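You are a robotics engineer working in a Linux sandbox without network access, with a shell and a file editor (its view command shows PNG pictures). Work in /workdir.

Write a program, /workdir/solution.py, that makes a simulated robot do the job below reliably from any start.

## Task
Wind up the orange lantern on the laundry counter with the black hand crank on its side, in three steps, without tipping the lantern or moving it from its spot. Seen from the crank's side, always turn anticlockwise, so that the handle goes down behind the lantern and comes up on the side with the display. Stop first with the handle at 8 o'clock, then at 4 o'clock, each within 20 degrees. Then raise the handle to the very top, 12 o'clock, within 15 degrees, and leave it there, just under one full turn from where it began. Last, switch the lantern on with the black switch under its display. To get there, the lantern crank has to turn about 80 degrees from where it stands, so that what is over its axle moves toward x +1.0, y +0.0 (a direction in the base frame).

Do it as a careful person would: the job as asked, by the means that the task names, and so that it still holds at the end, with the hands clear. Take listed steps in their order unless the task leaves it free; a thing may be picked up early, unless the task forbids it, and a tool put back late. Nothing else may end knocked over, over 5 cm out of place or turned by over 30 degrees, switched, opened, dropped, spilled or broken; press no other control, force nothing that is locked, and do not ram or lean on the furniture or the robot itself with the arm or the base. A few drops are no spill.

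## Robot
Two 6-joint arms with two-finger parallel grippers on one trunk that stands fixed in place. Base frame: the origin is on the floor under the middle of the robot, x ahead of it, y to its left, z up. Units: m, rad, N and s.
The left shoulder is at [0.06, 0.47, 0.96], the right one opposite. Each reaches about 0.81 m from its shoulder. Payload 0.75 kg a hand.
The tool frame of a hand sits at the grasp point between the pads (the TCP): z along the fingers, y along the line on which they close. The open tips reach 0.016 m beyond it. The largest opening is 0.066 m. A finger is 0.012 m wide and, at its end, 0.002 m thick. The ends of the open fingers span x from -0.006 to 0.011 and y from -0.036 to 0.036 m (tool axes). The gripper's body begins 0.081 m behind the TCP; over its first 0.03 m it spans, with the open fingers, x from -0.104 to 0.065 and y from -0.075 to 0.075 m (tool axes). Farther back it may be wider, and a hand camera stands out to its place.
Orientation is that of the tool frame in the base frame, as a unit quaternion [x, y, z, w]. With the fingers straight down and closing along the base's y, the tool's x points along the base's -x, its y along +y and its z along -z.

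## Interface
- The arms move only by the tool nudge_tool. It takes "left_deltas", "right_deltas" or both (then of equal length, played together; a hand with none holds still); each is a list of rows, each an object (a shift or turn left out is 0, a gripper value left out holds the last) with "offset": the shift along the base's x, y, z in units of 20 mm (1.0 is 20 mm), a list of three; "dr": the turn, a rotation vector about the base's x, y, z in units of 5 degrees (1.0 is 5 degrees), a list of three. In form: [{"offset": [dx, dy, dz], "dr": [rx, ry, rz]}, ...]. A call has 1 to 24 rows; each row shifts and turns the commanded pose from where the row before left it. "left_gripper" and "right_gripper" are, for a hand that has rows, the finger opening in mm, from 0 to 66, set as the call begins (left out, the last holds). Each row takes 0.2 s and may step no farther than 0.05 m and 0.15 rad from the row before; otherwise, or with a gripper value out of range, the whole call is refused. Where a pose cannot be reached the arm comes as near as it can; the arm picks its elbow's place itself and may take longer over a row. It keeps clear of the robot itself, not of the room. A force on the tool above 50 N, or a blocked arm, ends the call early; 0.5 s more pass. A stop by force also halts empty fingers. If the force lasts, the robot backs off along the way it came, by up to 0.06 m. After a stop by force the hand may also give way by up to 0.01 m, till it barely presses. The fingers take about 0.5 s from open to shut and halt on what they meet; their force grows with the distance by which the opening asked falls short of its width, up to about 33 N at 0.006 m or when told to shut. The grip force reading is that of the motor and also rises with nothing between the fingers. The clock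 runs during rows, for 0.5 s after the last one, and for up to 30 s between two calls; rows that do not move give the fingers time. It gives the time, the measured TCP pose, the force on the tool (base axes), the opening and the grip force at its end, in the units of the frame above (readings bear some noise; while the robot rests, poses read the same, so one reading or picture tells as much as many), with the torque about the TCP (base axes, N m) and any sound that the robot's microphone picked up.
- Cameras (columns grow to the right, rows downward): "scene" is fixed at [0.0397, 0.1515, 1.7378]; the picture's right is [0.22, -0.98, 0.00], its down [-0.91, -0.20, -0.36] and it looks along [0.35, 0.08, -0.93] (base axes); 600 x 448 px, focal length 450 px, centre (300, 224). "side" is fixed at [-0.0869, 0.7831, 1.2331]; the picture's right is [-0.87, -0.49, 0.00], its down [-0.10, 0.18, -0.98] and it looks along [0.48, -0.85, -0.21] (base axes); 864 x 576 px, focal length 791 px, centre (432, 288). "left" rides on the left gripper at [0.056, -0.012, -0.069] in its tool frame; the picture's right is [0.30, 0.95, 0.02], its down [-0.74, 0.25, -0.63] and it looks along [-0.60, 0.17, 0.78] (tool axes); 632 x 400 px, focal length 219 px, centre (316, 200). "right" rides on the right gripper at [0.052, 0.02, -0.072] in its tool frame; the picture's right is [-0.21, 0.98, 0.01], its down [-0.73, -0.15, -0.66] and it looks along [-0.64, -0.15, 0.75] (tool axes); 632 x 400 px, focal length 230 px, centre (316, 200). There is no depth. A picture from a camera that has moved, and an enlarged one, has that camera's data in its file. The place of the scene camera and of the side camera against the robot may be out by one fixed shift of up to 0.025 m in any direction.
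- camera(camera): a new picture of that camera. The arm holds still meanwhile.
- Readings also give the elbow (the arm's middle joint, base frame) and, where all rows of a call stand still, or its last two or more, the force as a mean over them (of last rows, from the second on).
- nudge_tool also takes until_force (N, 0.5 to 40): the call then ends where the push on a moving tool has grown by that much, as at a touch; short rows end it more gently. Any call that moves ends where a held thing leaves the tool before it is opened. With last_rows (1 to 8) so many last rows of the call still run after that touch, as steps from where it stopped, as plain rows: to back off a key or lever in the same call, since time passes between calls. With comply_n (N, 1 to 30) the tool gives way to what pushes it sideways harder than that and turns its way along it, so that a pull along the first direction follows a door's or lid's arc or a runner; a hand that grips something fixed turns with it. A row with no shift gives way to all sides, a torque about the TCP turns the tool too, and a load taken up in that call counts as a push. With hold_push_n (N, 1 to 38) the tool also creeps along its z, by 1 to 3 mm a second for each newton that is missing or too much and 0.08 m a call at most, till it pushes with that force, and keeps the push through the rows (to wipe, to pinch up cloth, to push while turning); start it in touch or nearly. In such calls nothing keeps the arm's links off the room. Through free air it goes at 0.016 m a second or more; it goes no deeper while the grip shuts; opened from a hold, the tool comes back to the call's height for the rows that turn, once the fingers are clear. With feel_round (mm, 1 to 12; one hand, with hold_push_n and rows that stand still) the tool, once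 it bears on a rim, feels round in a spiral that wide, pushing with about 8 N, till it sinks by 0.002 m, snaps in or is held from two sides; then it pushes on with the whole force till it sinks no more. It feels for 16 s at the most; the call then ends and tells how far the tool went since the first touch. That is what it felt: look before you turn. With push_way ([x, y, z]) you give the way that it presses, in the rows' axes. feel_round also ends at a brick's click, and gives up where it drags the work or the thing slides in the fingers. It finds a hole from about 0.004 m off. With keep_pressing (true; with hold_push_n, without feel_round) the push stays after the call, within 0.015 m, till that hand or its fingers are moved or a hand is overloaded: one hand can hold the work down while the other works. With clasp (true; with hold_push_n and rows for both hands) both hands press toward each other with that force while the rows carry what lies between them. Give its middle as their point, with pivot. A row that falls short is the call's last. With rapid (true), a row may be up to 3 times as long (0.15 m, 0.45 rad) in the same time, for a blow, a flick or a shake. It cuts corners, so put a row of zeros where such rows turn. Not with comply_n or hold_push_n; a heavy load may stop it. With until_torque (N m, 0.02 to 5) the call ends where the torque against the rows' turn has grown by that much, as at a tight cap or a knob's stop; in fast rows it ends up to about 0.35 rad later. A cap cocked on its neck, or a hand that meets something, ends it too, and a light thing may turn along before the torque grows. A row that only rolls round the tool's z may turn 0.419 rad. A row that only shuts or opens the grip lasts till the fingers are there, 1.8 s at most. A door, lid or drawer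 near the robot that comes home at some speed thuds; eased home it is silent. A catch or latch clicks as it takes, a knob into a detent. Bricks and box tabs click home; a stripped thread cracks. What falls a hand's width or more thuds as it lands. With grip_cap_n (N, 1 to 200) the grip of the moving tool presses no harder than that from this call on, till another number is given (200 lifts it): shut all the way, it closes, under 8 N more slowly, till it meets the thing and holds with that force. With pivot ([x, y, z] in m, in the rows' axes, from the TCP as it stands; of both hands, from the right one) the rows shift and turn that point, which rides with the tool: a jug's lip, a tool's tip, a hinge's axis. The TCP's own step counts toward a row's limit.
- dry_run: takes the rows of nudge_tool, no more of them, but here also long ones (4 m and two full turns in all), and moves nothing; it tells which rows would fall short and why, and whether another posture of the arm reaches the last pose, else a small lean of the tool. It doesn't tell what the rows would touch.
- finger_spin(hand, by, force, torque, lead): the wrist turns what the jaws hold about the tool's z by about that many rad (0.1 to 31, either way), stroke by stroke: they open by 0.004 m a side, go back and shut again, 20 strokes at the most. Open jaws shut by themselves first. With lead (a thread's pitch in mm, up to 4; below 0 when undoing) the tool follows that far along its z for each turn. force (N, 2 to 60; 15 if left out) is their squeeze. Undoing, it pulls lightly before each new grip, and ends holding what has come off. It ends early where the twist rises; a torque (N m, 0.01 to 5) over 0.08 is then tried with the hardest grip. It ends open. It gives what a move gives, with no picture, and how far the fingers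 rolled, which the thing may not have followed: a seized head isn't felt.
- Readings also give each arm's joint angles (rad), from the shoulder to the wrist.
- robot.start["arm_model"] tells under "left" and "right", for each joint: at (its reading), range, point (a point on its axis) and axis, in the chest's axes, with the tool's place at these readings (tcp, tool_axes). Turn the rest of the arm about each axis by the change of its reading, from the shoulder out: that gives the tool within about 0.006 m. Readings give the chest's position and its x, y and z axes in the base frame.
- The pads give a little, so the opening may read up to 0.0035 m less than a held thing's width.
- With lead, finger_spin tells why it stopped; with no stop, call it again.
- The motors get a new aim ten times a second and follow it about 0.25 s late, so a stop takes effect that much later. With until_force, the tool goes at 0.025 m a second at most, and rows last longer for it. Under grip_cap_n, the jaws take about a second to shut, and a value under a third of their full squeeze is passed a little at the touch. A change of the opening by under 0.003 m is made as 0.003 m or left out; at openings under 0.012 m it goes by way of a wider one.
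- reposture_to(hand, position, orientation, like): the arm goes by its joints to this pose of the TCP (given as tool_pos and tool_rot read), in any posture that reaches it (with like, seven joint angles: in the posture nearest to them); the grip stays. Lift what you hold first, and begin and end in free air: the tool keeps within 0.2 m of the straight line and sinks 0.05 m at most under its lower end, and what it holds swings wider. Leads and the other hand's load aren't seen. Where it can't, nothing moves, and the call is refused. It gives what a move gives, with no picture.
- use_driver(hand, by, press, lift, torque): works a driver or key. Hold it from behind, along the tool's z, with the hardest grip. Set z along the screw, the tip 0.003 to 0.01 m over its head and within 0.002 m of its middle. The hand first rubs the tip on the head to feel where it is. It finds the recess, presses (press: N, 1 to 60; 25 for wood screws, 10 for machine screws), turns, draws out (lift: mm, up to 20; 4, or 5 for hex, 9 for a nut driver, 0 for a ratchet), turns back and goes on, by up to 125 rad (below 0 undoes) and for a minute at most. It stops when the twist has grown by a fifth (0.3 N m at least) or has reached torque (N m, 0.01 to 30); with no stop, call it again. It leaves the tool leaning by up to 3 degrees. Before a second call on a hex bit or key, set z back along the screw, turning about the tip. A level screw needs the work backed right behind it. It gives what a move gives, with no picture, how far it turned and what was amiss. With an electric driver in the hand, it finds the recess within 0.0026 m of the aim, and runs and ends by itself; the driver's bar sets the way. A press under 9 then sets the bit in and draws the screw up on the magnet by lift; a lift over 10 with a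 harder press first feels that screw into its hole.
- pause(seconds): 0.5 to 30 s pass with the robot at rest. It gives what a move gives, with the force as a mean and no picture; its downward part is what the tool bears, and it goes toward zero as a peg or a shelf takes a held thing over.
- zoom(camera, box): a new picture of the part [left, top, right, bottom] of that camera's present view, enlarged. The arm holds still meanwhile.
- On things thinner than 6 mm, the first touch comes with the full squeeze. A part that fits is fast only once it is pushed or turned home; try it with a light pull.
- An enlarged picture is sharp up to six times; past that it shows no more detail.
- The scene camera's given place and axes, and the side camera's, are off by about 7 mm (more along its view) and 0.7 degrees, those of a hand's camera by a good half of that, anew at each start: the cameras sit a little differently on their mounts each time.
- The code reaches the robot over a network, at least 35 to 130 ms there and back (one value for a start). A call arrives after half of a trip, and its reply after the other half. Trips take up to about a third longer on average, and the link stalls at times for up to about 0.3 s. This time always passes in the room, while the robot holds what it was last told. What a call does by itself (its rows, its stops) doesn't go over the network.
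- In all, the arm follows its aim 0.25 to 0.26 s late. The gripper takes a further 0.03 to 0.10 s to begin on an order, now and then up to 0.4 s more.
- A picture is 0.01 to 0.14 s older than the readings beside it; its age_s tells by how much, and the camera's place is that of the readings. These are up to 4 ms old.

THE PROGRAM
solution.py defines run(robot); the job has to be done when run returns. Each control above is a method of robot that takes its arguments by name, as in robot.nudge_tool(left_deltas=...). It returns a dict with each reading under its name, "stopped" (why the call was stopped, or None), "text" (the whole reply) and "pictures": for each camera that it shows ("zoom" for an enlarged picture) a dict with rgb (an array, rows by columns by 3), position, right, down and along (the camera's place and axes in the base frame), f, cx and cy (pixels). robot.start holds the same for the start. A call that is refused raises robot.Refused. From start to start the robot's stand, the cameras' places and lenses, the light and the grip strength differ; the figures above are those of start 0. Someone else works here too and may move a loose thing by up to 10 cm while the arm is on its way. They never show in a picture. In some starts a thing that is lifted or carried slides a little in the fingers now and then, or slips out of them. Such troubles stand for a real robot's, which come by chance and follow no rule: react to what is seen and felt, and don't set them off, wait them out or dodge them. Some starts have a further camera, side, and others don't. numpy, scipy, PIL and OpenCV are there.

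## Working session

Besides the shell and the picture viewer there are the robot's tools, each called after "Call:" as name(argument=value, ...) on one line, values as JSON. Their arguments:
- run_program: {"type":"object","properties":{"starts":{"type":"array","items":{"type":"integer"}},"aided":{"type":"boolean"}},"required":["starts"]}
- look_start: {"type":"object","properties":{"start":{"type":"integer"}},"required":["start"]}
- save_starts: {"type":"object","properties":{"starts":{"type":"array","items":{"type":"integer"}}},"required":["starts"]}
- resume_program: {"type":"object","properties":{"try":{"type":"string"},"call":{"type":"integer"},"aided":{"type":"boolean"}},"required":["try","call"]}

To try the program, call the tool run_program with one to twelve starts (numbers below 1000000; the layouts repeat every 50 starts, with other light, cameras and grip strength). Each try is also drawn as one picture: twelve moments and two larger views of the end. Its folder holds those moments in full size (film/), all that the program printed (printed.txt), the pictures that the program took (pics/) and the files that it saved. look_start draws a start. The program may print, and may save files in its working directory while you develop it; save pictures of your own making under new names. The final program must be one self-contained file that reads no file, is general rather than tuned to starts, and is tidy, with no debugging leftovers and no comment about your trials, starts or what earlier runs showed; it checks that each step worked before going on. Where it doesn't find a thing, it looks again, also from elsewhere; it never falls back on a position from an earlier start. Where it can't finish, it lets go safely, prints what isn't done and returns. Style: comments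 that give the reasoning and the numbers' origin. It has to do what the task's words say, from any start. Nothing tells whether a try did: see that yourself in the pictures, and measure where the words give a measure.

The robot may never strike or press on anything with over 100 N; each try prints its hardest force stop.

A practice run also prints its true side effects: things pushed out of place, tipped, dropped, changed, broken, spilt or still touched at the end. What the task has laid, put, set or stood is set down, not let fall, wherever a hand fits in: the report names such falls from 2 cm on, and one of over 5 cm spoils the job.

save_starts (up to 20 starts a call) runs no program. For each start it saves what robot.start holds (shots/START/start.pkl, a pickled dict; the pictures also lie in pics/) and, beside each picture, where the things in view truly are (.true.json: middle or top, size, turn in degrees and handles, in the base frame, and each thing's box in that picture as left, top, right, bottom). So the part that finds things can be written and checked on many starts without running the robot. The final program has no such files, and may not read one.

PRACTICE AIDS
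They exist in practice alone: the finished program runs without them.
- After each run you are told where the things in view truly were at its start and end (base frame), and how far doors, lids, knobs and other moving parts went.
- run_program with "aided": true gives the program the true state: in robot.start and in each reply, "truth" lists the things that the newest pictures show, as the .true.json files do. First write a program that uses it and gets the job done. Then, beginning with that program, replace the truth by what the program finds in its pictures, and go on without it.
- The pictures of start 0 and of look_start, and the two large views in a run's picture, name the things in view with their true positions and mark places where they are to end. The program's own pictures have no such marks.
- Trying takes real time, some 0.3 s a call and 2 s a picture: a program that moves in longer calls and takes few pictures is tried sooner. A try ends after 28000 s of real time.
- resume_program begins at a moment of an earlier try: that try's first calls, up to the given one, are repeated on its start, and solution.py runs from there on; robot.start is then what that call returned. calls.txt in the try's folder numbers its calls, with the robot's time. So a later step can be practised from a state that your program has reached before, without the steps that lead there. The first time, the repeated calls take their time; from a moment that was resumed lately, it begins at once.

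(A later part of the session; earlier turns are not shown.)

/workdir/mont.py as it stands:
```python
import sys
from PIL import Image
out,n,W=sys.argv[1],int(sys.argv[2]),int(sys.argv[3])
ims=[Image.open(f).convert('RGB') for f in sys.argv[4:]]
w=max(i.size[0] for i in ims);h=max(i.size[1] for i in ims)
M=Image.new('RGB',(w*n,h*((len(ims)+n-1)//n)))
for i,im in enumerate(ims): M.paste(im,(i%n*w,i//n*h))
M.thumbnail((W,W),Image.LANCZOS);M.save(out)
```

View /workdir/pics/a.png

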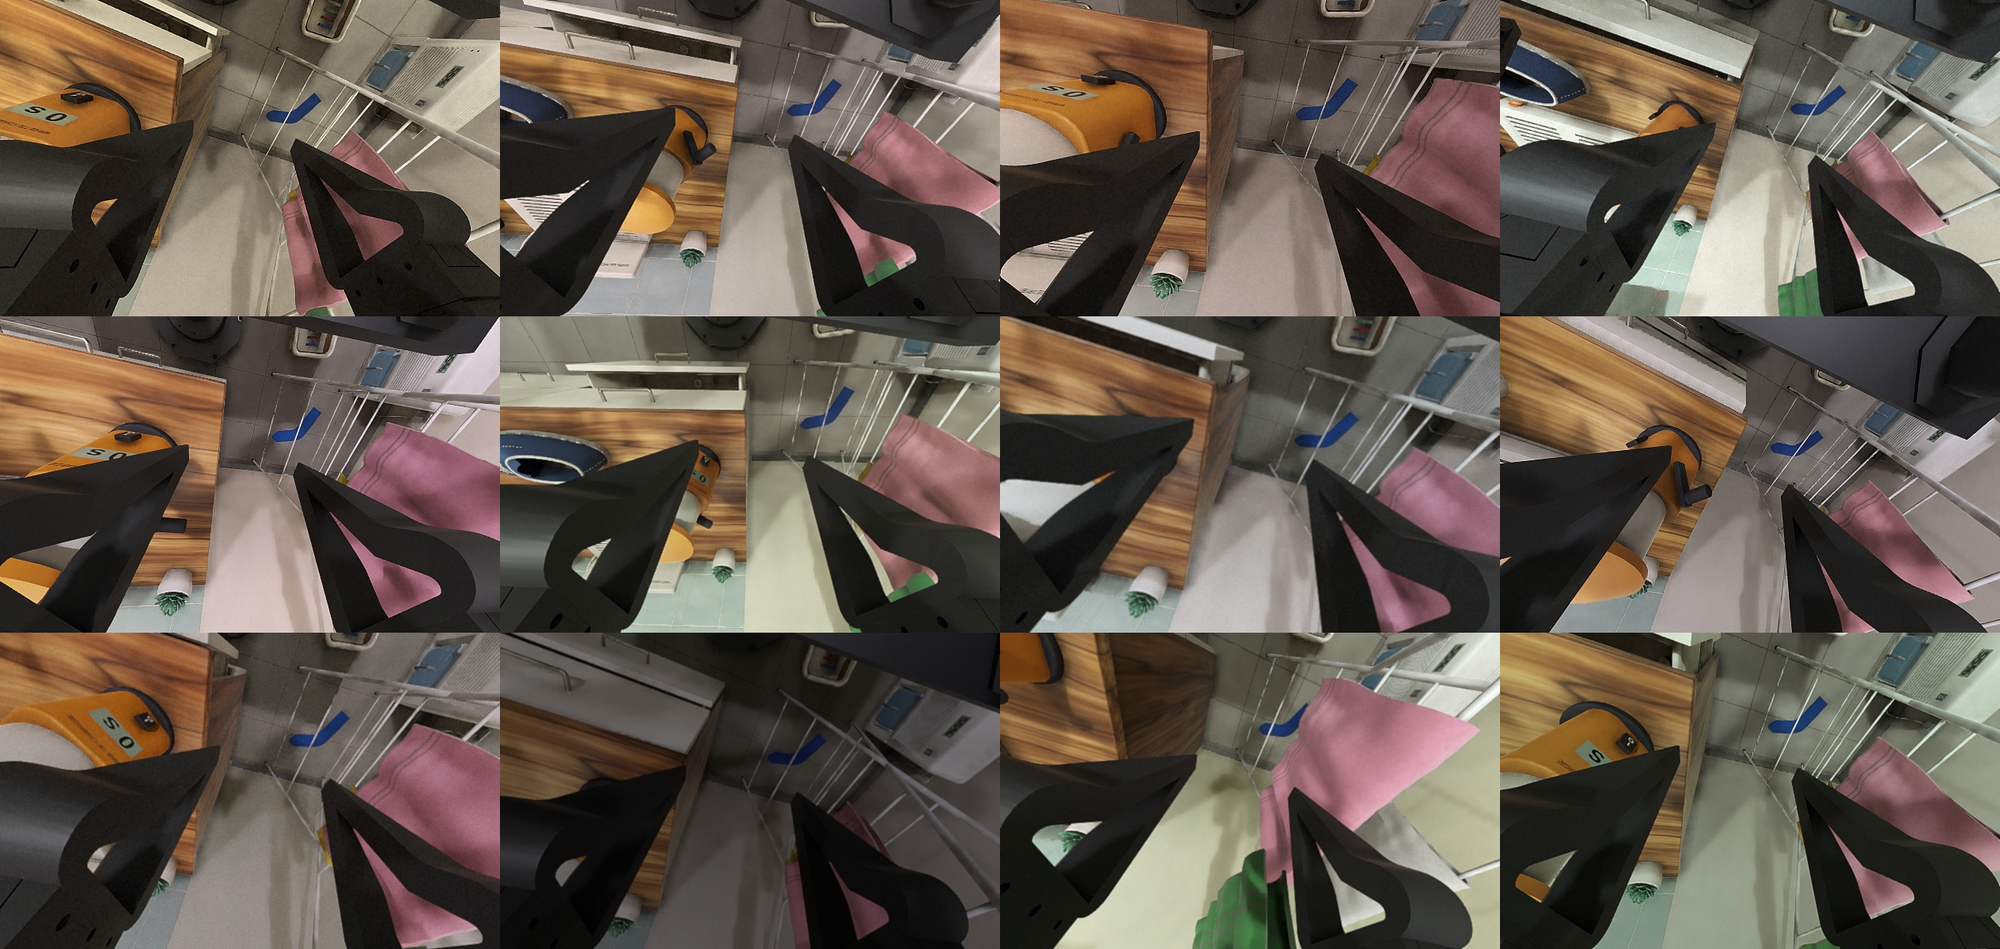

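View /workdir/pics/b.png

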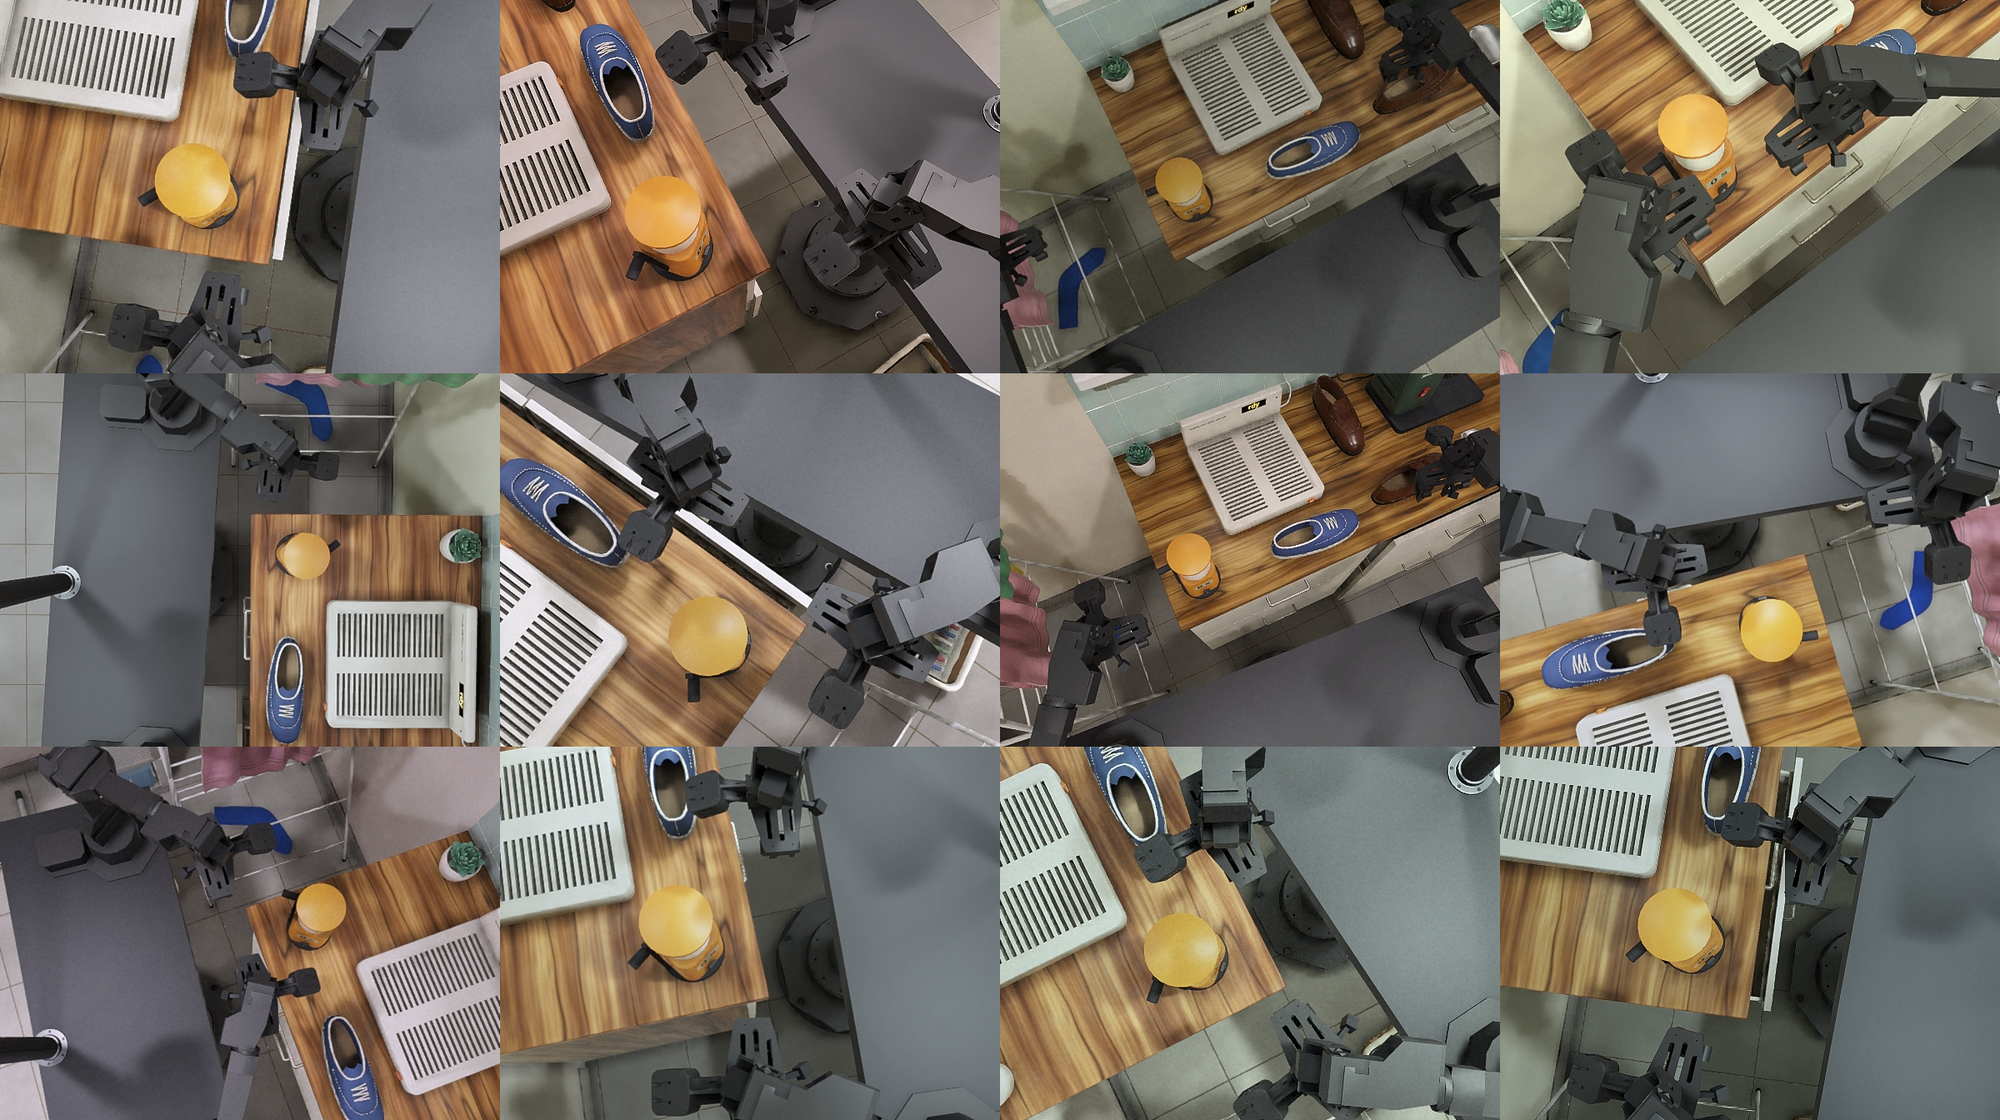

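```bash
cd /workdir; cat > util.py <<'E'
import json,pickle,glob,numpy as np,cv2
from PIL import Image
from scipy.spatial.transform import Rotation as Rot
np.set_printoptions(precision=4,suppress=True,linewidth=200)
def truth(s):
    th={}
    for f in glob.glob(f'shots/{s}/pics/*.true.json'):
        for t in json.load(open(f))['things']: th[t['name']]=t
    return th
def start(s): return pickle.load(open(f'shots/{s}/start.pkl','rb'))
def loadpic(f):
    p=json.load(open(f[:-4]+'.json'))
    p={k:(np.array(v) if isinstance(v,list) else v) for k,v in p.items()}
    p['rgb']=np.array(Image.open(f).convert('RGB'));return p
def proj(p,X):
    d=np.array(X)-p['position'];z=d@p['along']
    return np.stack([p['cx']+p['f']*(d@p['right'])/z,p['cy']+p['f']*(d@p['down'])/z],-1)
def tile(ims,n,out,W=2000):
    ims=[Image.fromarray(i) for i in ims]
    w=max(i.size[0] for i in ims);h=max(i.size[1] for i in ims)
    M=Image.new('RGB',(w*n,h*((len(ims)+n-1)//n)))
    for i,im in enumerate(ims): M.paste(im,(i%n*w,i//n*h))
    M.thumbnail((W,W),Image.LANCZOS);M.save(out)
E
cat > solution.py <<'E'
import numpy as np, pickle
from scipy.spatial.transform import Rotation as Rot
def proj(p,X):
    d=np.array(X)-np.array(p['position'])
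    z=d@p['along']
    return np.array([p['cx']+p['f']*(d@p['right'])/z,p['cy']+p['f']*(d@p['down'])/z]),z
def run(robot):
    s=robot.start
    p=s['pictures']['side']
    log=[]
    def shot(o):
        u,z=proj(p,np.array(o['right_tool_pos'])+[0,0,0.085]); h=p['f']*0.135/z
        H,W=p['rgb'].shape[:2]
        box=[int(max(0,u[0]-h*W/H)),int(max(0,u[1]-h)),int(min(W,u[0]+h*W/H)),int(min(H,u[1]+h))]
        robot.zoom(camera='side',box=box)
        log.append({k:v for k,v in o.items() if k!='pictures'})
    d=np.array(s['right_tool_pos'])-p['position']
    az=np.degrees(np.arctan2(d[1],d[0]))
    o=robot.nudge_tool(right_deltas=[{'dr':[0,0,az/5/12]}]*12)
    print(o['text'],list(o),list(o['pictures']))
    shot(o)
    for g in (40,17,0):
        o=robot.nudge_tool(right_deltas=[{}]*4,right_gripper=g,left_deltas=[{}]*4,left_gripper=g)
        robot.camera(camera='left')
    shot(o)
    o=robot.nudge_tool(right_deltas=[{'dr':[0,0,90/5/12]}]*12)
    shot(o)
    o=robot.dry_run(right_deltas=[{'offset':[30,0,0]}]);print(o)
    o=robot.camera(camera='left');print(list(o),o['text'])
    o=robot.pause(seconds=0.5);print(list(o),o['text'])
    pickle.dump(log,open('log.pkl','wb'))
E
```

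```text
(no output)
```

Call:
run_program(starts=[1], aided=true)

```text
start 1: the program ran to its end; ended at 14 s after 14 calls; force stops 0; side effects: none; picture: runs/004_start1/film.png
truly, at the start (base frame, m): lantern crank middle [0.506, 0.106, 0.98], turned to 40.0 degrees (shut 0.0, open 360.0); lantern switch middle [0.43, 0.051, 0.919], turned to -10.0 degrees (shut -10.0, open 10.0); wind-up lantern middle [0.48, 0.047, 0.985], turned -94.0 degrees; canvas shoe middle [0.411, -0.297, 0.911], turned -8.0 degrees; hand towel middle [0.571, 0.517, 0.936], its own corners [[0.398, 0.509, 0.818], [0.72, 0.492, 0.807], [0.733, 0.507, 0.839], [0.42, 0.553, 0.819]], 12% lying open; tea towel middle [0.699, 0.421, 1.188], its own corners [[0.555, 0.431, 1.085], [0.826, 0.394, 1.094], [0.838, 0.422, 1.087], [0.567, 0.449, 1.096]], 12% lying open
truly, at the end (base frame, m): lantern crank middle [0.506, 0.106, 0.98], turned to 40.0 degrees (shut 0.0, open 360.0); lantern switch middle [0.43, 0.051, 0.919], turned to -10.0 degrees (shut -10.0, open 10.0); wind-up lantern middle [0.48, 0.047, 0.985], turned -94.0 degrees; canvas shoe middle [0.411, -0.297, 0.911], turned -8.0 degrees; hand towel middle [0.571, 0.517, 0.936], its own corners [[0.398, 0.509, 0.818], [0.72, 0.492, 0.807], [0.733, 0.507, 0.839], [0.42, 0.553, 0.819]], 12% lying open; shoe dryer button middle [0.509, -0.344, 0.894], slid to -0.0 (shut 0.0, open 0.003)
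truly, parts that move: lantern crank turns from 0 (shut) to 360 (open) degrees: 40 at the start, 40 to 40 on the way, 40 at the end; lantern switch turns from -10 (shut) to 10 (open) degrees: -10 at the start, -10 to -10 on the way, -10 at the end; shoe dryer button slides from 0 (shut) to 3 (open) mm: -0 at the start, -0 to -0 on the way, -0 at the end
ast pose from here)', 'right hand would fall short': 'row 1 (row 1: the arm is stretched; short by 0.519 m and 0.0 rad; no clear posture reaches the last pose from here)', 'truth': [{'name': 'lantern crank', 'centre': [0.506, 0.106, 0.98], 'handles': [[0.514, 0.117, 0.989]], 'moves': 'turns', 'axis': [0.08, 1.0, 0.0], 'pivot': [0.483, 0.097, 0.954], 'now': 40.0, 'shut_open': [0.0, 360.0]}, {'name': 'lantern switch', 'centre': [0.43, 0.051, 0.919], 'handles': [[0.425, 0.051, 0.927]], 'moves': 'turns', 'axis': [0.08, 1.0, 0.0], 'pivot': [0.432, 0.051, 0.919], 'now': -10.0, 'shut_open': [-10.0, 10.0]}, {'name': 'wind-up lantern', 'centre': [0.48, 0.047, 0.985], 'size': [0.112, 0.112, 0.222], 'yaw': -94.0, 'tilt': 0, 'foot_top_z': [0.874, 1.096]}, {'name': 'canvas shoe', 'centre': [0.411, -0.297, 0.911], 'size': [0.096, 0.277, 0.074], 'yaw': -8.0, 'tilt': 0, 'foot_top_z': [0.874, 0.948]}, {'name': 'hand towel', 'centre': [0.571, 0.517, 0.936], 'corners': [[0.737, 0.519, 1.053], [0.417, 0.553, 0.88], [0.398, 0.509, 0.818], [0.736, 0.488, 1.058]], 'top_z': 1.061, 'own_corners': [[0.398, 0.509, 0.818], [0.72, 0.492, 0.807], [0.733, 0.507, 0.839], [0.42, 0.553, 0.819]], 'lies_open': 0.12}], 'pictures': {}}
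['stopped', 'text', 'taken', 'truth', 'pictures'] taken
['stopped', 'text', 'time_s', 'left_tool_pos', 'left_tool_rot', 'left_contact_force', 'left_mean force', 'left_ft_torque', 'left_opening', 'left_finger_force', 'left_joint angles', 'left_elbow', 'right_tool_pos', 'right_tool_rot', 'right_contact_force', 'right_mean force', 'right_ft_torque', 'right_opening', 'right_finger_force', 'right_joint angles', 'right_elbow', 'chest position', 'chest axes', 'truth', 'pictures'] time_s: 13.5
left_tool_pos: [0.362, 0.2697, 1.0618]
left_tool_rot: [-0.001, 1.0, 0.004, -0.003]
left_contact_force: [-5.9, 2.7, -5.0]
left_mean force: [-5.19, 3.22, -4.87]
left_ft_torque: [-0.17, -0.38, 0.01]
left_opening: 0.0
left_finger_force: 26.0
left_joint angles: [0.586, 0.016, 0.0, 1.546, -0.002, 1.59, 0.588]
left_elbow: [0.1141, 0.434, 1.259]
right_tool_pos: [0.2859, -0.0455, 1.0609]
right_tool_rot: [-0.371, 0.929, -0.004, -0.005]
right_contact_force: [-4.0, -4.1, -3.1]
right_mean force: [-3.14, -4.51, -2.7]
right_ft_torque: [0.2, -0.25, -0.08]
right_opening: 0.0
right_finger_force: 26.1
right_joint angles: [1.08, 0.473, 0.0, 0.894, 0.002, 1.789, 0.321]
right_elbow: [0.149, -0.303, 1.2002]
chest position: [0.0, 0.0, 0.96]
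chest axes: [[1.0, 0.0, 0.0], [0.0, 1.0, 0.0], [0.0, 0.0, 1.0]]
```

```bash
cd /workdir; head -c 1800 runs/004_start1/printed.txt; echo; cat runs/004_start1/calls.txt | cut -c1-150; ls runs/004_start1/pics/*.png; cat > c2.py <<'E'
from util import *
log=pickle.load(open('runs/004_start1/log.pkl','rb'))
fs=sorted(glob.glob('runs/004_start1/pics/*zoom.png'))
ims=[]
for k,(f,o) in enumerate(zip(fs,log)):
    p=loadpic(f);im=(255*(p['rgb']/255)**0.6).astype(np.uint8)
    R=Rot.from_quat(o['right_tool_rot']).as_matrix();t=np.array(o['right_tool_pos'])
    ax=1 if k<2 else 0
    for u in np.arange(-0.12,0.121,0.02):
        for z in np.arange(-0.2,0.03,0.02):
            X=np.zeros(3);X[ax]=u;X[2]=z
            q=proj(p,t+R@X);cv2.circle(im,(int(q[0]),int(q[1])),2,(255,0,0) if abs(u)<1e-6 or abs(z)<1e-6 else (0,255,0),-1)
    ims.append(im)
ims.append(loadpic(sorted(glob.glob('runs/004_start1/pics/*left.png'))[-1])['rgb'])
tile(ims,2,'pics/a.png')
E
python3 c2.py
```

```text
time_s: 3.0
left_tool_pos: [0.362, 0.2697, 1.0618]
left_tool_rot: [-0.001, 1.0, 0.003, -0.003]
left_contact_force: [-4.9, 3.0, -4.3]
left_ft_torque: [-0.18, -0.35, -0.02]
left_opening: 0.0659
left_finger_force: 0.0
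left_joint angles: [0.586, 0.016, 0.0, 1.546, -0.002, 1.59, 0.588]
left_elbow: [0.1141, 0.434, 1.259]
right_tool_pos: [0.2862, -0.0468, 1.0605]
right_tool_rot: [0.391, 0.92, -0.01, 0.003]
right_contact_force: [-5.9, -10.0, -6.0]
right_ft_torque: [0.3, -0.29, 0.02]
right_opening: 0.0659
right_finger_force: 0.1
right_joint angles: [1.084, 0.473, 0.0, 0.895, -0.009, 1.792, 1.885]
right_elbow: [0.1491, -0.302, 1.1999]
right joints allow a turn about the tool's z of: [1.047, -4.887]
chest position: [0.0, 0.0, 0.96]
chest axes: [[1.0, 0.0, 0.0], [0.0, 1.0, 0.0], [0.0, 0.0, 1.0]] ['stopped', 'text', 'time_s', 'left_tool_pos', 'left_tool_rot', 'left_contact_force', 'left_ft_torque', 'left_opening', 'left_finger_force', 'left_joint angles', 'left_elbow', 'right_tool_pos', 'right_tool_rot', 'right_contact_force', 'right_ft_torque', 'right_opening', 'right_finger_force', 'right_joint angles', 'right_elbow', "right joints allow a turn about the tool's z of", 'chest position', 'chest axes', 'truth', 'pictures'] []
{'stopped': None, 'text': 'right hand would fall short: row 1 (row 1: the arm is stretched; short by 0.519 m and 0.0 rad; no clear posture reaches the last pose from here)', 'right hand would fall short': 'row 1 (row 1: the arm is stretched; short by 0.519 m and 0.0 rad; no clear posture reaches the last pose from here)', 'truth': [{'name': 'lantern crank', 'centre': [0.506, 0.106, 0.98], 'handles': [[0.514, 0.117, 0.989]], 'moves': 'turns', 'axis': [0.08, 1.0, 0.0], 'pivot': [0.483, 0.097, 0.954], 'now': 40.0, 'shut_open': [0.0, 360.0]}, {'name': 'lantern switc
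1 3.0 s nudge_tool
2 3.2 s zoom
3 4.8 s nudge_tool
4 5.0 s camera
5 6.6 s nudge_tool
6 6.8 s camera
7 8.5 s nudge_tool
8 8.6 s camera
9 8.8 s zoom
10 11.9 s nudge_tool
11 12.0 s zoom
12 12.2 s dry_run
13 12.3 s camera
14 13.5 s pause
runs/004_start1/pics/000_left.png
runs/004_start1/pics/000_right.png
runs/004_start1/pics/000_scene.png
runs/004_start1/pics/000_side.png
runs/004_start1/pics/002_zoom.png
runs/004_start1/pics/004_left.png
runs/004_start1/pics/007_left.png
runs/004_start1/pics/009_left.png
runs/004_start1/pics/010_zoom.png
runs/004_start1/pics/013_zoom.png
runs/004_start1/pics/015_left.png
```

View /workdir/pics/a.png

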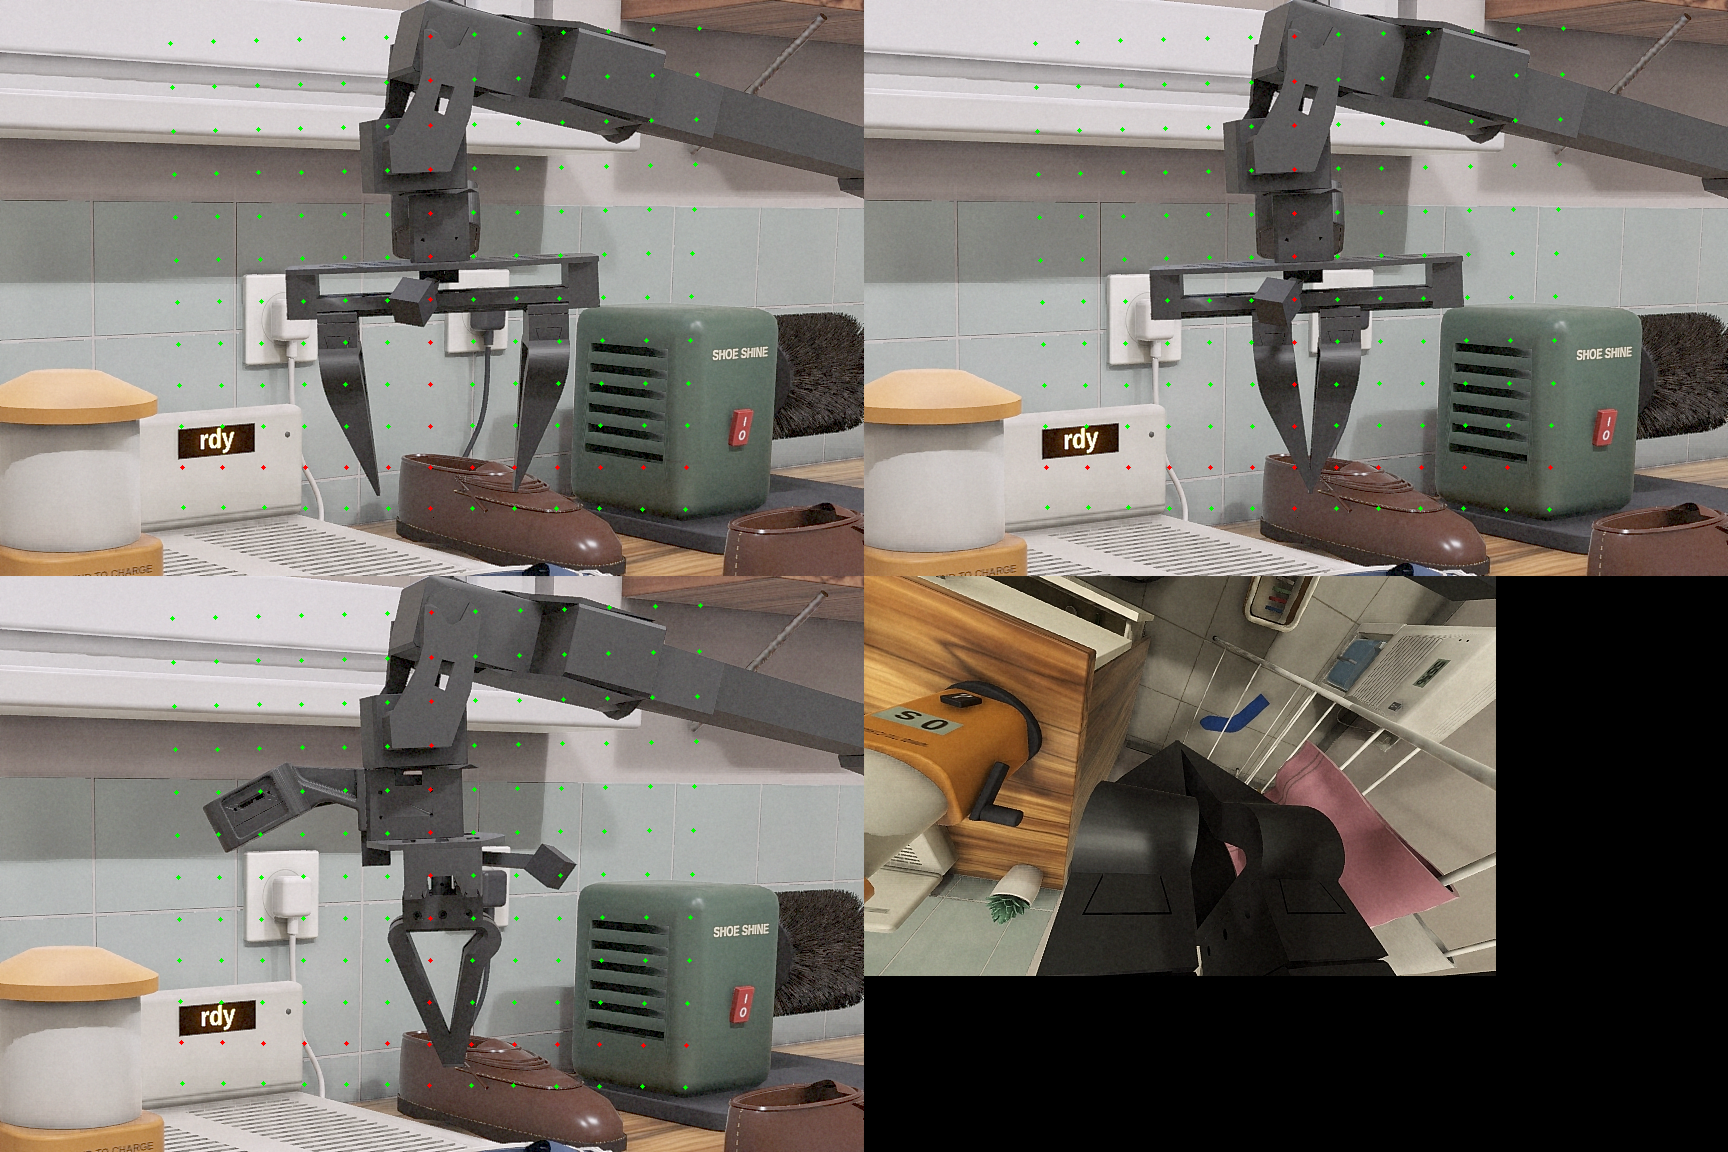

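```bash
cd /workdir; cat > kin.py <<'E'
import numpy as np
from scipy.spatial.transform import Rotation as Rot
UP=np.array([0,0,1.])
def rot(v): return Rot.from_rotvec(v).as_matrix()
SH={'left':np.array([0.06,0.47,0.96]),'right':np.array([0.06,-0.47,0.96])}
L1,L2,L3=0.3058,0.300,0.1997
def ik(hand,p,R):
    w=p-L3*R[:,2]-SH[hand];D=np.linalg.norm(w)
    az=np.arctan2(w[1],w[0]);r=np.hypot(w[0],w[1])
    q3=np.arccos(np.clip((D*D-L1*L1-L2*L2)/(2*L1*L2),-1,1))
    q2=np.arctan2(r,w[2])-np.arctan2(L2*np.sin(q3),L1+L2*np.cos(q3))
    h=np.array([np.cos(az),np.sin(az),0]);s=np.cross(UP,h)
    f=np.sin(q2+q3)*h+np.cos(q2+q3)*UP;dn=np.cross(s,f)
    z=R[:,2];q5=np.arccos(np.clip(z@f,-1,1));q4=np.arctan2(z@s,z@dn)
    ax=rot(f*q4)@s
    q6=np.arctan2(np.cross(ax,R[:,1])@z,ax@R[:,1])
    sg=1 if hand=='right' else -1
    elbow=SH[hand]+L1*(np.sin(q2)*h+np.cos(q2)*UP)
    return np.array([sg*az,q2,0,q3,sg*q4,q5,sg*q6]),D,elbow
def balls(w,hand='left'):
    B=[]
    for s in(-1,1):
        for t in np.linspace(0,1,5):
            for sx in(-1,1):
                for y in (0.006*t,0.002+0.025*t): B.append([sx*(0.006+0.02*t),s*(w/2+y),0.014-0.064*t,0])
        for y in (0.025,0.045,0.066):
            for sx in(-1,1):
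                for z in(-0.076,-0.09): B.append([sx*0.012,s*y,z,0.011])
        for x,z in((-0.098,-0.102),(-0.08,-0.114)):B.append([x,s*0.008,z,0.019])
    B.append([0.056,-0.014 if hand=='left' else 0.014,-0.077,0.016])
    for z in(-0.11,-0.14,-0.17,-0.2):B.append([0,0,z,0.036])
    return np.array(B)
def cyl(P,r,z0,z1):
    a=np.hypot(P[:,0],P[:,1])-r;b=np.maximum(z0-P[:,2],P[:,2]-z1)
    return np.hypot(np.maximum(a,0),np.maximum(b,0))+np.minimum(np.maximum(a,b),0)
def box(P,c,h):
    q=np.abs(P-c)-h;return np.linalg.norm(np.maximum(q,0),axis=1)+np.minimum(q.max(1),0)
def sdf(P):
    return np.min([cyl(P,0.056,0,0.012),box(P,[0,0,0.066],[0.035,0.035,0.056])-0.01,cyl(P,0.04,0,0.2),cyl(P,0.05,0.197,0.206),cyl(P,0.025,0.2,0.222)],0)
def gripR(beta,phi,flip,delta=0):
    # lantern frame (b,a,z)
    u=np.array([-np.sin(phi),0,np.cos(phi)]);a=np.array([0,1.,0])
    z=-(np.cos(beta)*a+np.sin(beta)*u);x=flip*(np.sin(beta)*a-np.cos(beta)*u)
    return rot(u*delta)@np.column_stack([x,np.cross(z,x),z])
E
cat > c3.py <<'E'
from util import *;from kin import *
d=start(0)
for h in SH: print(ik(h,np.array(d[h+'_tool_pos']),Rot.from_quat(d[h+'_tool_rot']).as_matrix()),d[h+'_joint angles'])
B=balls(0.017);far=B[:,2]<-0.03
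for s in range(30):
    L=truth(s)['wind-up lantern'];C=np.array([*L['centre'][:2],L['foot_top_z'][0]]);RL=rot(UP*np.radians(L['yaw']+90))
    out=[]
    for flip in(1,-1):
      best=[]
      for be in range(20,91,5):
        for ph in range(-30,91,10):
            R=gripR(np.radians(be),np.radians(ph),flip);Dm=0;cl=1;ct=1
            for th in np.radians([40,90,135,180,225,270,315,360]):
                H=np.array([0.045*np.sin(th),0.076,0.08+0.045*np.cos(th)])
                q,D,e=ik('left',C+RL@H,RL@R);Dm=max(D,Dm)
                P=H+B[far,:3]@R.T
                cl=min(cl,(sdf(P)-B[far,3]).min());ct=min(ct,(P[:,2]-B[far,3]).min())
            best.append((round(min(0.61-Dm,cl,ct,0.03),3),-abs(ph),be,ph,round(Dm,3),round(cl,3),round(ct,3),q[4:].round(1).tolist()))
      out.append([float(x) if not isinstance(x,list) else x for i,x in enumerate(max(best)) if i!=1])
    print(s,L['yaw'],*out, 'Rdist %.3f'%np.linalg.norm(C+0.222*UP-SH['right']))
E
python3 c3.py
```

```text
(array([ 0.2069, -0.0285,  0.    ,  1.2134, -0.002 ,  1.9673,  0.2061]), np.float64(0.4976995646695069), array([0.0515, 0.4718, 1.2657])) [0.206, -0.223, 0.0, 1.408, -0.002, 1.969, 0.206]
(array([ 1.1021,  0.8622,  0.    ,  0.3336, -0.0011,  1.961 ,  1.0997]), np.float64(0.5973937518168415), array([ 0.1649, -0.2629,  1.159 ])) [1.101, 0.665, 0.0, 0.531, 0.0, 1.962, 1.1]
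0 -89.0 [0.026, 40.0, 0.0, 0.451, 0.026, 0.026, [1.0, 1.1, -1.7]] [0.022, 50.0, -30.0, 0.529, 0.022, 0.025, [0.8, 1.6, 1.9]] Rdist 0.744
1 -94.0 [0.026, 40.0, 0.0, 0.534, 0.026, 0.026, [0.9, 1.1, -1.5]] [0.02, 50.0, 10.0, 0.524, 0.02, 0.03, [0.7, 1.0, 1.7]] Rdist 0.680
2 -37.0 [0.026, 40.0, 0.0, 0.35, 0.026, 0.026, [-0.6, 0.3, 0.7]] [0.022, 50.0, -30.0, 0.368, 0.022, 0.025, [0.9, 0.6, 2.6]] Rdist 0.706
3 -91.0 [0.026, 40.0, 0.0, 0.49, 0.026, 0.026, [0.9, 1.1, -1.6]] [0.022, 50.0, -30.0, 0.569, 0.022, 0.025, [0.8, 1.6, 2.1]] Rdist 0.690
4 -41.0 [0.026, 40.0, 0.0, 0.381, 0.026, 0.026, [-0.4, 0.3, 0.5]] [0.022, 50.0, -30.0, 0.403, 0.022, 0.025, [0.9, 0.6, 2.6]] Rdist 0.679
5 -96.0 [0.026, 40.0, 0.0, 0.472, 0.026, 0.026, [0.9, 1.1, -1.6]] [0.022, 50.0, -30.0, 0.55, 0.022, 0.025, [0.8, 1.6, 2.1]] Rdist 0.634
6 -126.0 [0.02, 40.0, 20.0, 0.589, 0.023, 0.02, [0.9, 1.5, -2.1]] [0.019, 50.0, 40.0, 0.531, 0.019, 0.02, [1.0, 1.1, 0.6]] Rdist 0.696
7 -36.0 [0.026, 40.0, 0.0, 0.401, 0.026, 0.026, [-0.5, 0.4, 0.6]] [0.022, 50.0, -30.0, 0.416, 0.022, 0.025, [0.8, 0.6, 2.8]] Rdist 0.704
8 -45.0 [0.026, 40.0, 0.0, 0.364, 0.026, 0.026, [-0.6, 0.3, 0.7]] [0.022, 50.0, -30.0, 0.38, 0.022, 0.025, [0.8, 0.6, 2.7]] Rdist 0.626
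9 -89.0 [0.026, 40.0, 0.0, 0.56, 0.026, 0.026, [0.9, 1.1, -1.3]] [0.02, 50.0, 10.0, 0.555, 0.02, 0.03, [0.6, 1.0, 1.9]] Rdist 0.654
10 -51.0 [0.026, 40.0, 0.0, 0.424, 0.026, 0.026, [-0.0, 0.3, 0.0]] [0.022, 50.0, -30.0, 0.455, 0.022, 0.025, [0.8, 0.7, 2.7]] Rdist 0.615
11 -93.0 [0.026, 40.0, 0.0, 0.454, 0.026, 0.026, [1.0, 1.1, -1.7]] [0.022, 50.0, -30.0, 0.533, 0.022, 0.025, [0.8, 1.6, 2.0]] Rdist 0.676
12 -139.0 [0.018, 40.0, 30.0, 0.585, 0.024, 0.018, [1.0, 1.6, -2.4]] [0.019, 50.0, 40.0, 0.546, 0.019, 0.02, [1.0, 1.3, 0.5]] Rdist 0.696
13 -141.0 [-0.0, 75.0, 60.0, 0.601, -0.0, 0.002, [0.8, 0.6, -2.4]] [-0.007, 65.0, 60.0, 0.617, -0.002, -0.001, [1.0, 0.8, 0.7]] Rdist 0.584
14 -87.0 [0.026, 40.0, 0.0, 0.446, 0.026, 0.026, [1.0, 1.0, -1.6]] [0.022, 50.0, -30.0, 0.524, 0.022, 0.025, [0.8, 1.5, 2.0]] Rdist 0.686
15 -95.0 [0.026, 40.0, 0.0, 0.437, 0.026, 0.026, [1.0, 1.1, -1.7]] [0.022, 50.0, -30.0, 0.515, 0.022, 0.025, [0.8, 1.6, 1.9]] Rdist 0.687
16 -86.0 [0.026, 40.0, 0.0, 0.433, 0.026, 0.026, [1.0, 1.0, -1.6]] [0.022, 50.0, -30.0, 0.51, 0.022, 0.025, [0.8, 1.5, 2.0]] Rdist 0.681
17 -137.0 [0.023, 40.0, 10.0, 0.574, 0.024, 0.023, [0.8, 1.7, -2.1]] [0.02, 50.0, 10.0, 0.567, 0.02, 0.03, [0.7, 1.6, 1.1]] Rdist 0.691
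18 -40.0 [0.026, 40.0, 0.0, 0.385, 0.026, 0.026, [-0.5, 0.3, 0.6]] [0.022, 50.0, -30.0, 0.403, 0.022, 0.025, [0.8, 0.6, 2.7]] Rdist 0.673
19 -97.0 [0.026, 40.0, 0.0, 0.524, 0.026, 0.026, [0.9, 1.1, -1.5]] [0.02, 50.0, 10.0, 0.515, 0.02, 0.03, [0.7, 1.0, 1.7]] Rdist 0.644
20 -147.0 [0.016, 45.0, 40.0, 0.59, 0.019, 0.016, [1.0, 1.6, -2.6]] [0.019, 50.0, 40.0, 0.579, 0.019, 0.02, [1.0, 1.5, 0.6]] Rdist 0.679
21 -93.0 [0.026, 40.0, 0.0, 0.525, 0.026, 0.026, [0.9, 1.1, -1.6]] [0.02, 50.0, 10.0, 0.515, 0.02, 0.03, [0.7, 1.0, 1.6]] Rdist 0.686
22 -46.0 [0.026, 40.0, 0.0, 0.436, 0.026, 0.026, [-0.1, 0.4, 0.1]] [0.022, 50.0, -30.0, 0.464, 0.022, 0.025, [0.8, 0.7, 2.7]] Rdist 0.655
23 -83.0 [0.026, 40.0, 0.0, 0.424, 0.026, 0.026, [1.0, 1.0, -1.7]] [0.022, 50.0, -30.0, 0.503, 0.022, 0.025, [0.8, 1.5, 2.0]] Rdist 0.739
24 -91.0 [0.026, 40.0, 0.0, 0.433, 0.026, 0.026, [1.0, 1.1, -1.8]] [0.022, 50.0, -30.0, 0.511, 0.022, 0.025, [0.8, 1.6, 1.9]] Rdist 0.733
25 -35.0 [0.026, 40.0, 0.0, 0.366, 0.026, 0.026, [-0.5, 0.3, 0.6]] [0.022, 50.0, -30.0, 0.385, 0.022, 0.025, [0.8, 0.6, 2.7]] Rdist 0.726
26 -138.0 [0.018, 40.0, 30.0, 0.592, 0.024, 0.018, [1.0, 1.6, -2.4]] [0.019, 50.0, 40.0, 0.553, 0.019, 0.02, [1.0, 1.3, 0.6]] Rdist 0.683
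27 -142.0 [0.016, 45.0, 40.0, 0.589, 0.019, 0.016, [1.0, 1.4, -2.5]] [0.019, 50.0, 40.0, 0.579, 0.019, 0.02, [1.0, 1.3, 0.7]] Rdist 0.632
28 -125.0 [0.02, 40.0, 20.0, 0.577, 0.023, 0.02, [0.9, 1.5, -2.1]] [0.019, 50.0, 40.0, 0.519, 0.019, 0.02, [1.0, 1.1, 0.7]] Rdist 0.688
29 -92.0 [0.026, 40.0, 0.0, 0.503, 0.026, 0.026, [0.9, 1.1, -1.5]] [0.022, 50.0, -30.0, 0.582, 0.022, 0.025, [0.8, 1.6, 2.1]] Rdist 0.671
```

```bash
cd /workdir; cat > exp1.py <<'E'
import pickle
np.set_printoptions(precision=4,suppress=True,linewidth=200)
class Arm:
    def __init__(s,robot,hand,log):
        s.r=robot;s.h=hand;s.o=robot.start;s.p,s.R=s.pose();s.log=log
    def pose(s): return np.array(s.o[s.h+'_tool_pos']),Rot.from_quat(s.o[s.h+'_tool_rot']).as_matrix()
    def path(s,poses,step=0.025,turn=0.1,grip=None,**kw):
        rows=[]
        for p,R in poses:
            d=p-s.p;rv=Rot.from_matrix(R@s.R.T).as_rotvec()
            n=int(max(1,np.ceil(np.linalg.norm(d)/step),np.ceil(np.linalg.norm(rv)/turn)))
            rows+=[{'offset':(d/n/0.02).tolist(),'dr':(np.degrees(rv)/n/5).tolist()}]*n
            s.p,s.R=p,R
        if grip is not None: kw[s.h+'_gripper']=grip
        for i in range(0,len(rows),24):
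            s.o=s.r.nudge_tool(**{s.h+'_deltas':rows[i:i+24]},**kw)
            if s.o['stopped']: print('STOP',s.o['stopped']);break
        s.show()
    def show(s):
        p,R=s.pose();th={t['name']:t for t in s.o['truth']}
        print(s.h[0],'err',((p-s.p)*1000).round(1),np.degrees(Rot.from_matrix(R@s.R.T).as_rotvec()).round(1),'F',s.o[s.h+'_contact_force'],s.o[s.h+'_opening'],th.get('lantern crank',{}).get('now'),[th.get('wind-up lantern',{}).get(k) for k in('centre','yaw','tilt')])
    def go(s,p,R=None,**kw): s.path([(p,s.R if R is None else R)],**kw)
    def pic(s):
        o=s.r.camera(camera=s.h);s.log.append(dict(hand=s.h,pic=o['pictures'][s.h],pose=s.pose(),truth=o['truth'],o={k:v for k,v in s.o.items() if k!='pictures'}))
def run(robot):
    log=[]
    th={t['name']:t for t in robot.start['truth']};L=th['wind-up lantern']
    C=np.array([*L['centre'][:2],L['foot_top_z'][0]]);RL=rot(UP*np.radians(L['yaw']+90))
    A=Arm(robot,'left',log)
    R=RL@gripR(np.radians(42),np.radians(np.clip((-105-L['yaw']),0,40)),1)
    H=lambda t:C+RL@np.array([0.045*np.sin(np.radians(t)),0.076,0.08+0.045*np.cos(np.radians(t))])
    A.go(A.p+[0,0.03,0.05])
    A.go(H(40)-0.11*R[:,2],R);A.pic()
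    A.go(H(40)-0.05*R[:,2],R);A.pic()
    A.go(H(40),R,step=0.01);A.pic()
    A.path([(A.p,A.R)]*6,grip=0,grip_cap_n=15);A.pic()
    for t in range(40,350,40):
        A.path([(H(min(u,355)),R) for u in range(t+5,t+41,5)]);A.pic()
    A.path([(A.p,A.R)]*3,grip=50);A.pic()
    A.go(A.p-0.06*R[:,2]);A.pic()
    pickle.dump(log,open('log.pkl','wb'))
E
cat kin.py exp1.py > solution.py
```

```text
(no output)
```

Call:
run_program(starts=[1], aided=true)

```text
start 1: the program ran to its end; ended at 37 s after 29 calls; force stops 0; side effects: none; picture: runs/005_start1/film.png
truly, at the start (base frame, m): lantern crank middle [0.506, 0.106, 0.98], turned to 40.0 degrees (shut 0.0, open 360.0); lantern switch middle [0.43, 0.051, 0.919], turned to -10.0 degrees (shut -10.0, open 10.0); wind-up lantern middle [0.48, 0.047, 0.985], turned -94.0 degrees; canvas shoe middle [0.411, -0.297, 0.911], turned -8.0 degrees; hand towel middle [0.571, 0.517, 0.936], its own corners [[0.398, 0.509, 0.818], [0.72, 0.492, 0.807], [0.733, 0.507, 0.839], [0.42, 0.553, 0.819]], 12% lying open; tea towel middle [0.699, 0.421, 1.188], its own corners [[0.555, 0.431, 1.085], [0.826, 0.394, 1.094], [0.838, 0.422, 1.087], [0.567, 0.449, 1.096]], 12% lying open
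truly, at the end (base frame, m): lantern crank middle [0.518, 0.095, 0.976], turned to 51.2 degrees (shut 0.0, open 360.0); lantern switch middle [0.449, 0.026, 0.919], turned to -10.0 degrees (shut -10.0, open 10.0); wind-up lantern middle [0.498, 0.031, 0.985], turned -84.0 degrees; canvas shoe middle [0.411, -0.297, 0.911], turned -8.0 degrees; succulent middle [0.871, 0.037, 0.929], turned 15.0 degrees
truly, parts that move: lantern crank turns from 0 (shut) to 360 (open) degrees: 40 at the start, 40 to 51.2 on the way, 51.2 at the end; lantern switch turns from -10 (shut) to 10 (open) degrees: -10 at the start, -10 to -10 on the way, -10 at the end; sewing drawer slides from 0 (shut) to 390 (open) mm: 0 at the start, 0 to 0 on the way, 0 at the end
l err [ 2.  -1.9 -8.1] [ 0.5  0.9 -0.1] F [-0.1, -0.5, -7.8] 0.0659 40.0 [[0.48, 0.047, 0.985], -94.0, 0]
l err [-2.4  0.9 -3.1] [-0.   1.3 -0.2] F [-20.0, 3.9, -5.7] 0.0659 40.0 [[0.48, 0.047, 0.985], -94.0, 0]
l err [-0.2  3.6  1.6] [-0.4  0.8 -0.5] F [3.9, -0.9, 4.9] 0.0659 40.0 [[0.48, 0.047, 0.985], -94.0, 0]
l err [-0.7  3.1  1.9] [-0.3  0.9 -0.4] F [-0.4, 1.2, 4.0] 0.0659 40.0 [[0.48, 0.047, 0.985], -94.0, 0]
l err [-0.8  1.9  0.7] [-0.4  1.2 -0.5] F [-6.5, 4.5, 1.7] 0.0186 40.0 [[0.48, 0.047, 0.985], -96.0, 0]
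l err [-2.3 -1.8 24.7] [-2.2 -0.5 -0.6] F [-11.2, 6.4, 15.1] 0.0174 41.2 [[0.499, 0.04, 0.987], -91.0, 2]
STOP stopped in row 8 (left hand): the held thing left the tool; the commanded pose is now the measured one
l err [1.8 1.8 4.5] [-0.4  0.8 -0.7] F [-3.5, 1.3, -0.3] 0.0 51.2 [[0.498, 0.031, 0.985], -84.0, 0]
l err [ 2.   4.1 -6.3] [ 0.1  2.2 -0.7] F [19.5, -6.8, -4.0] 0.0 51.2 [[0.498, 0.031, 0.985], -84.0, 0]
l err [ 2.7  3.4 -4.8] [ 0.1  1.9 -0.7] F [16.9, -6.6, -3.6] 0.0 51.2 [[0.498, 0.031, 0.985], -84.0, 0]
l err [ 3.9  2.6 -2.5] [-0.1  1.6 -0.6] F [15.0, -6.7, -3.5] 0.0 51.2 [[0.498, 0.031, 0.985], -84.0, 0]
l err [ 2.5  3.  -5.8] [ 0.2  2.  -0.4] F [-1.1, -0.1, -8.0] 0.0 51.2 [[0.498, 0.031, 0.985], -84.0, 0]
l err [0.6 0.6 1.5] [-0.2  1.3 -0.8] F [-8.1, 1.7, -5.6] 0.0 51.2 [[0.498, 0.031, 0.985], -84.0, 0]
l err [ 0.1  0.5 11.7] [-0.7  0.3 -0.8] F [-17.0, 5.6, -3.8] 0.0 51.2 [[0.498, 0.031, 0.985], -84.0, 0]
l err [ 1.   1.2 11.3] [-0.4  0.3 -0.8] F [-16.5, 6.9, -2.4] 0.0498 51.2 [[0.498, 0.031, 0.985], -84.0, 0]
l err [ 2.8 -0.8 -6.8] [ 0.1  2.  -0.9] F [-1.0, -0.8, -8.5] 0.0498 51.2 [[0.498, 0.031, 0.985], -84.0, 0]
```

```bash
cd /workdir; python3 mont.py pics/a.png 3 1900 $(ls runs/005_start1/pics/*left.png | sed -n 2,7p)
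```

```text
(no output)
```

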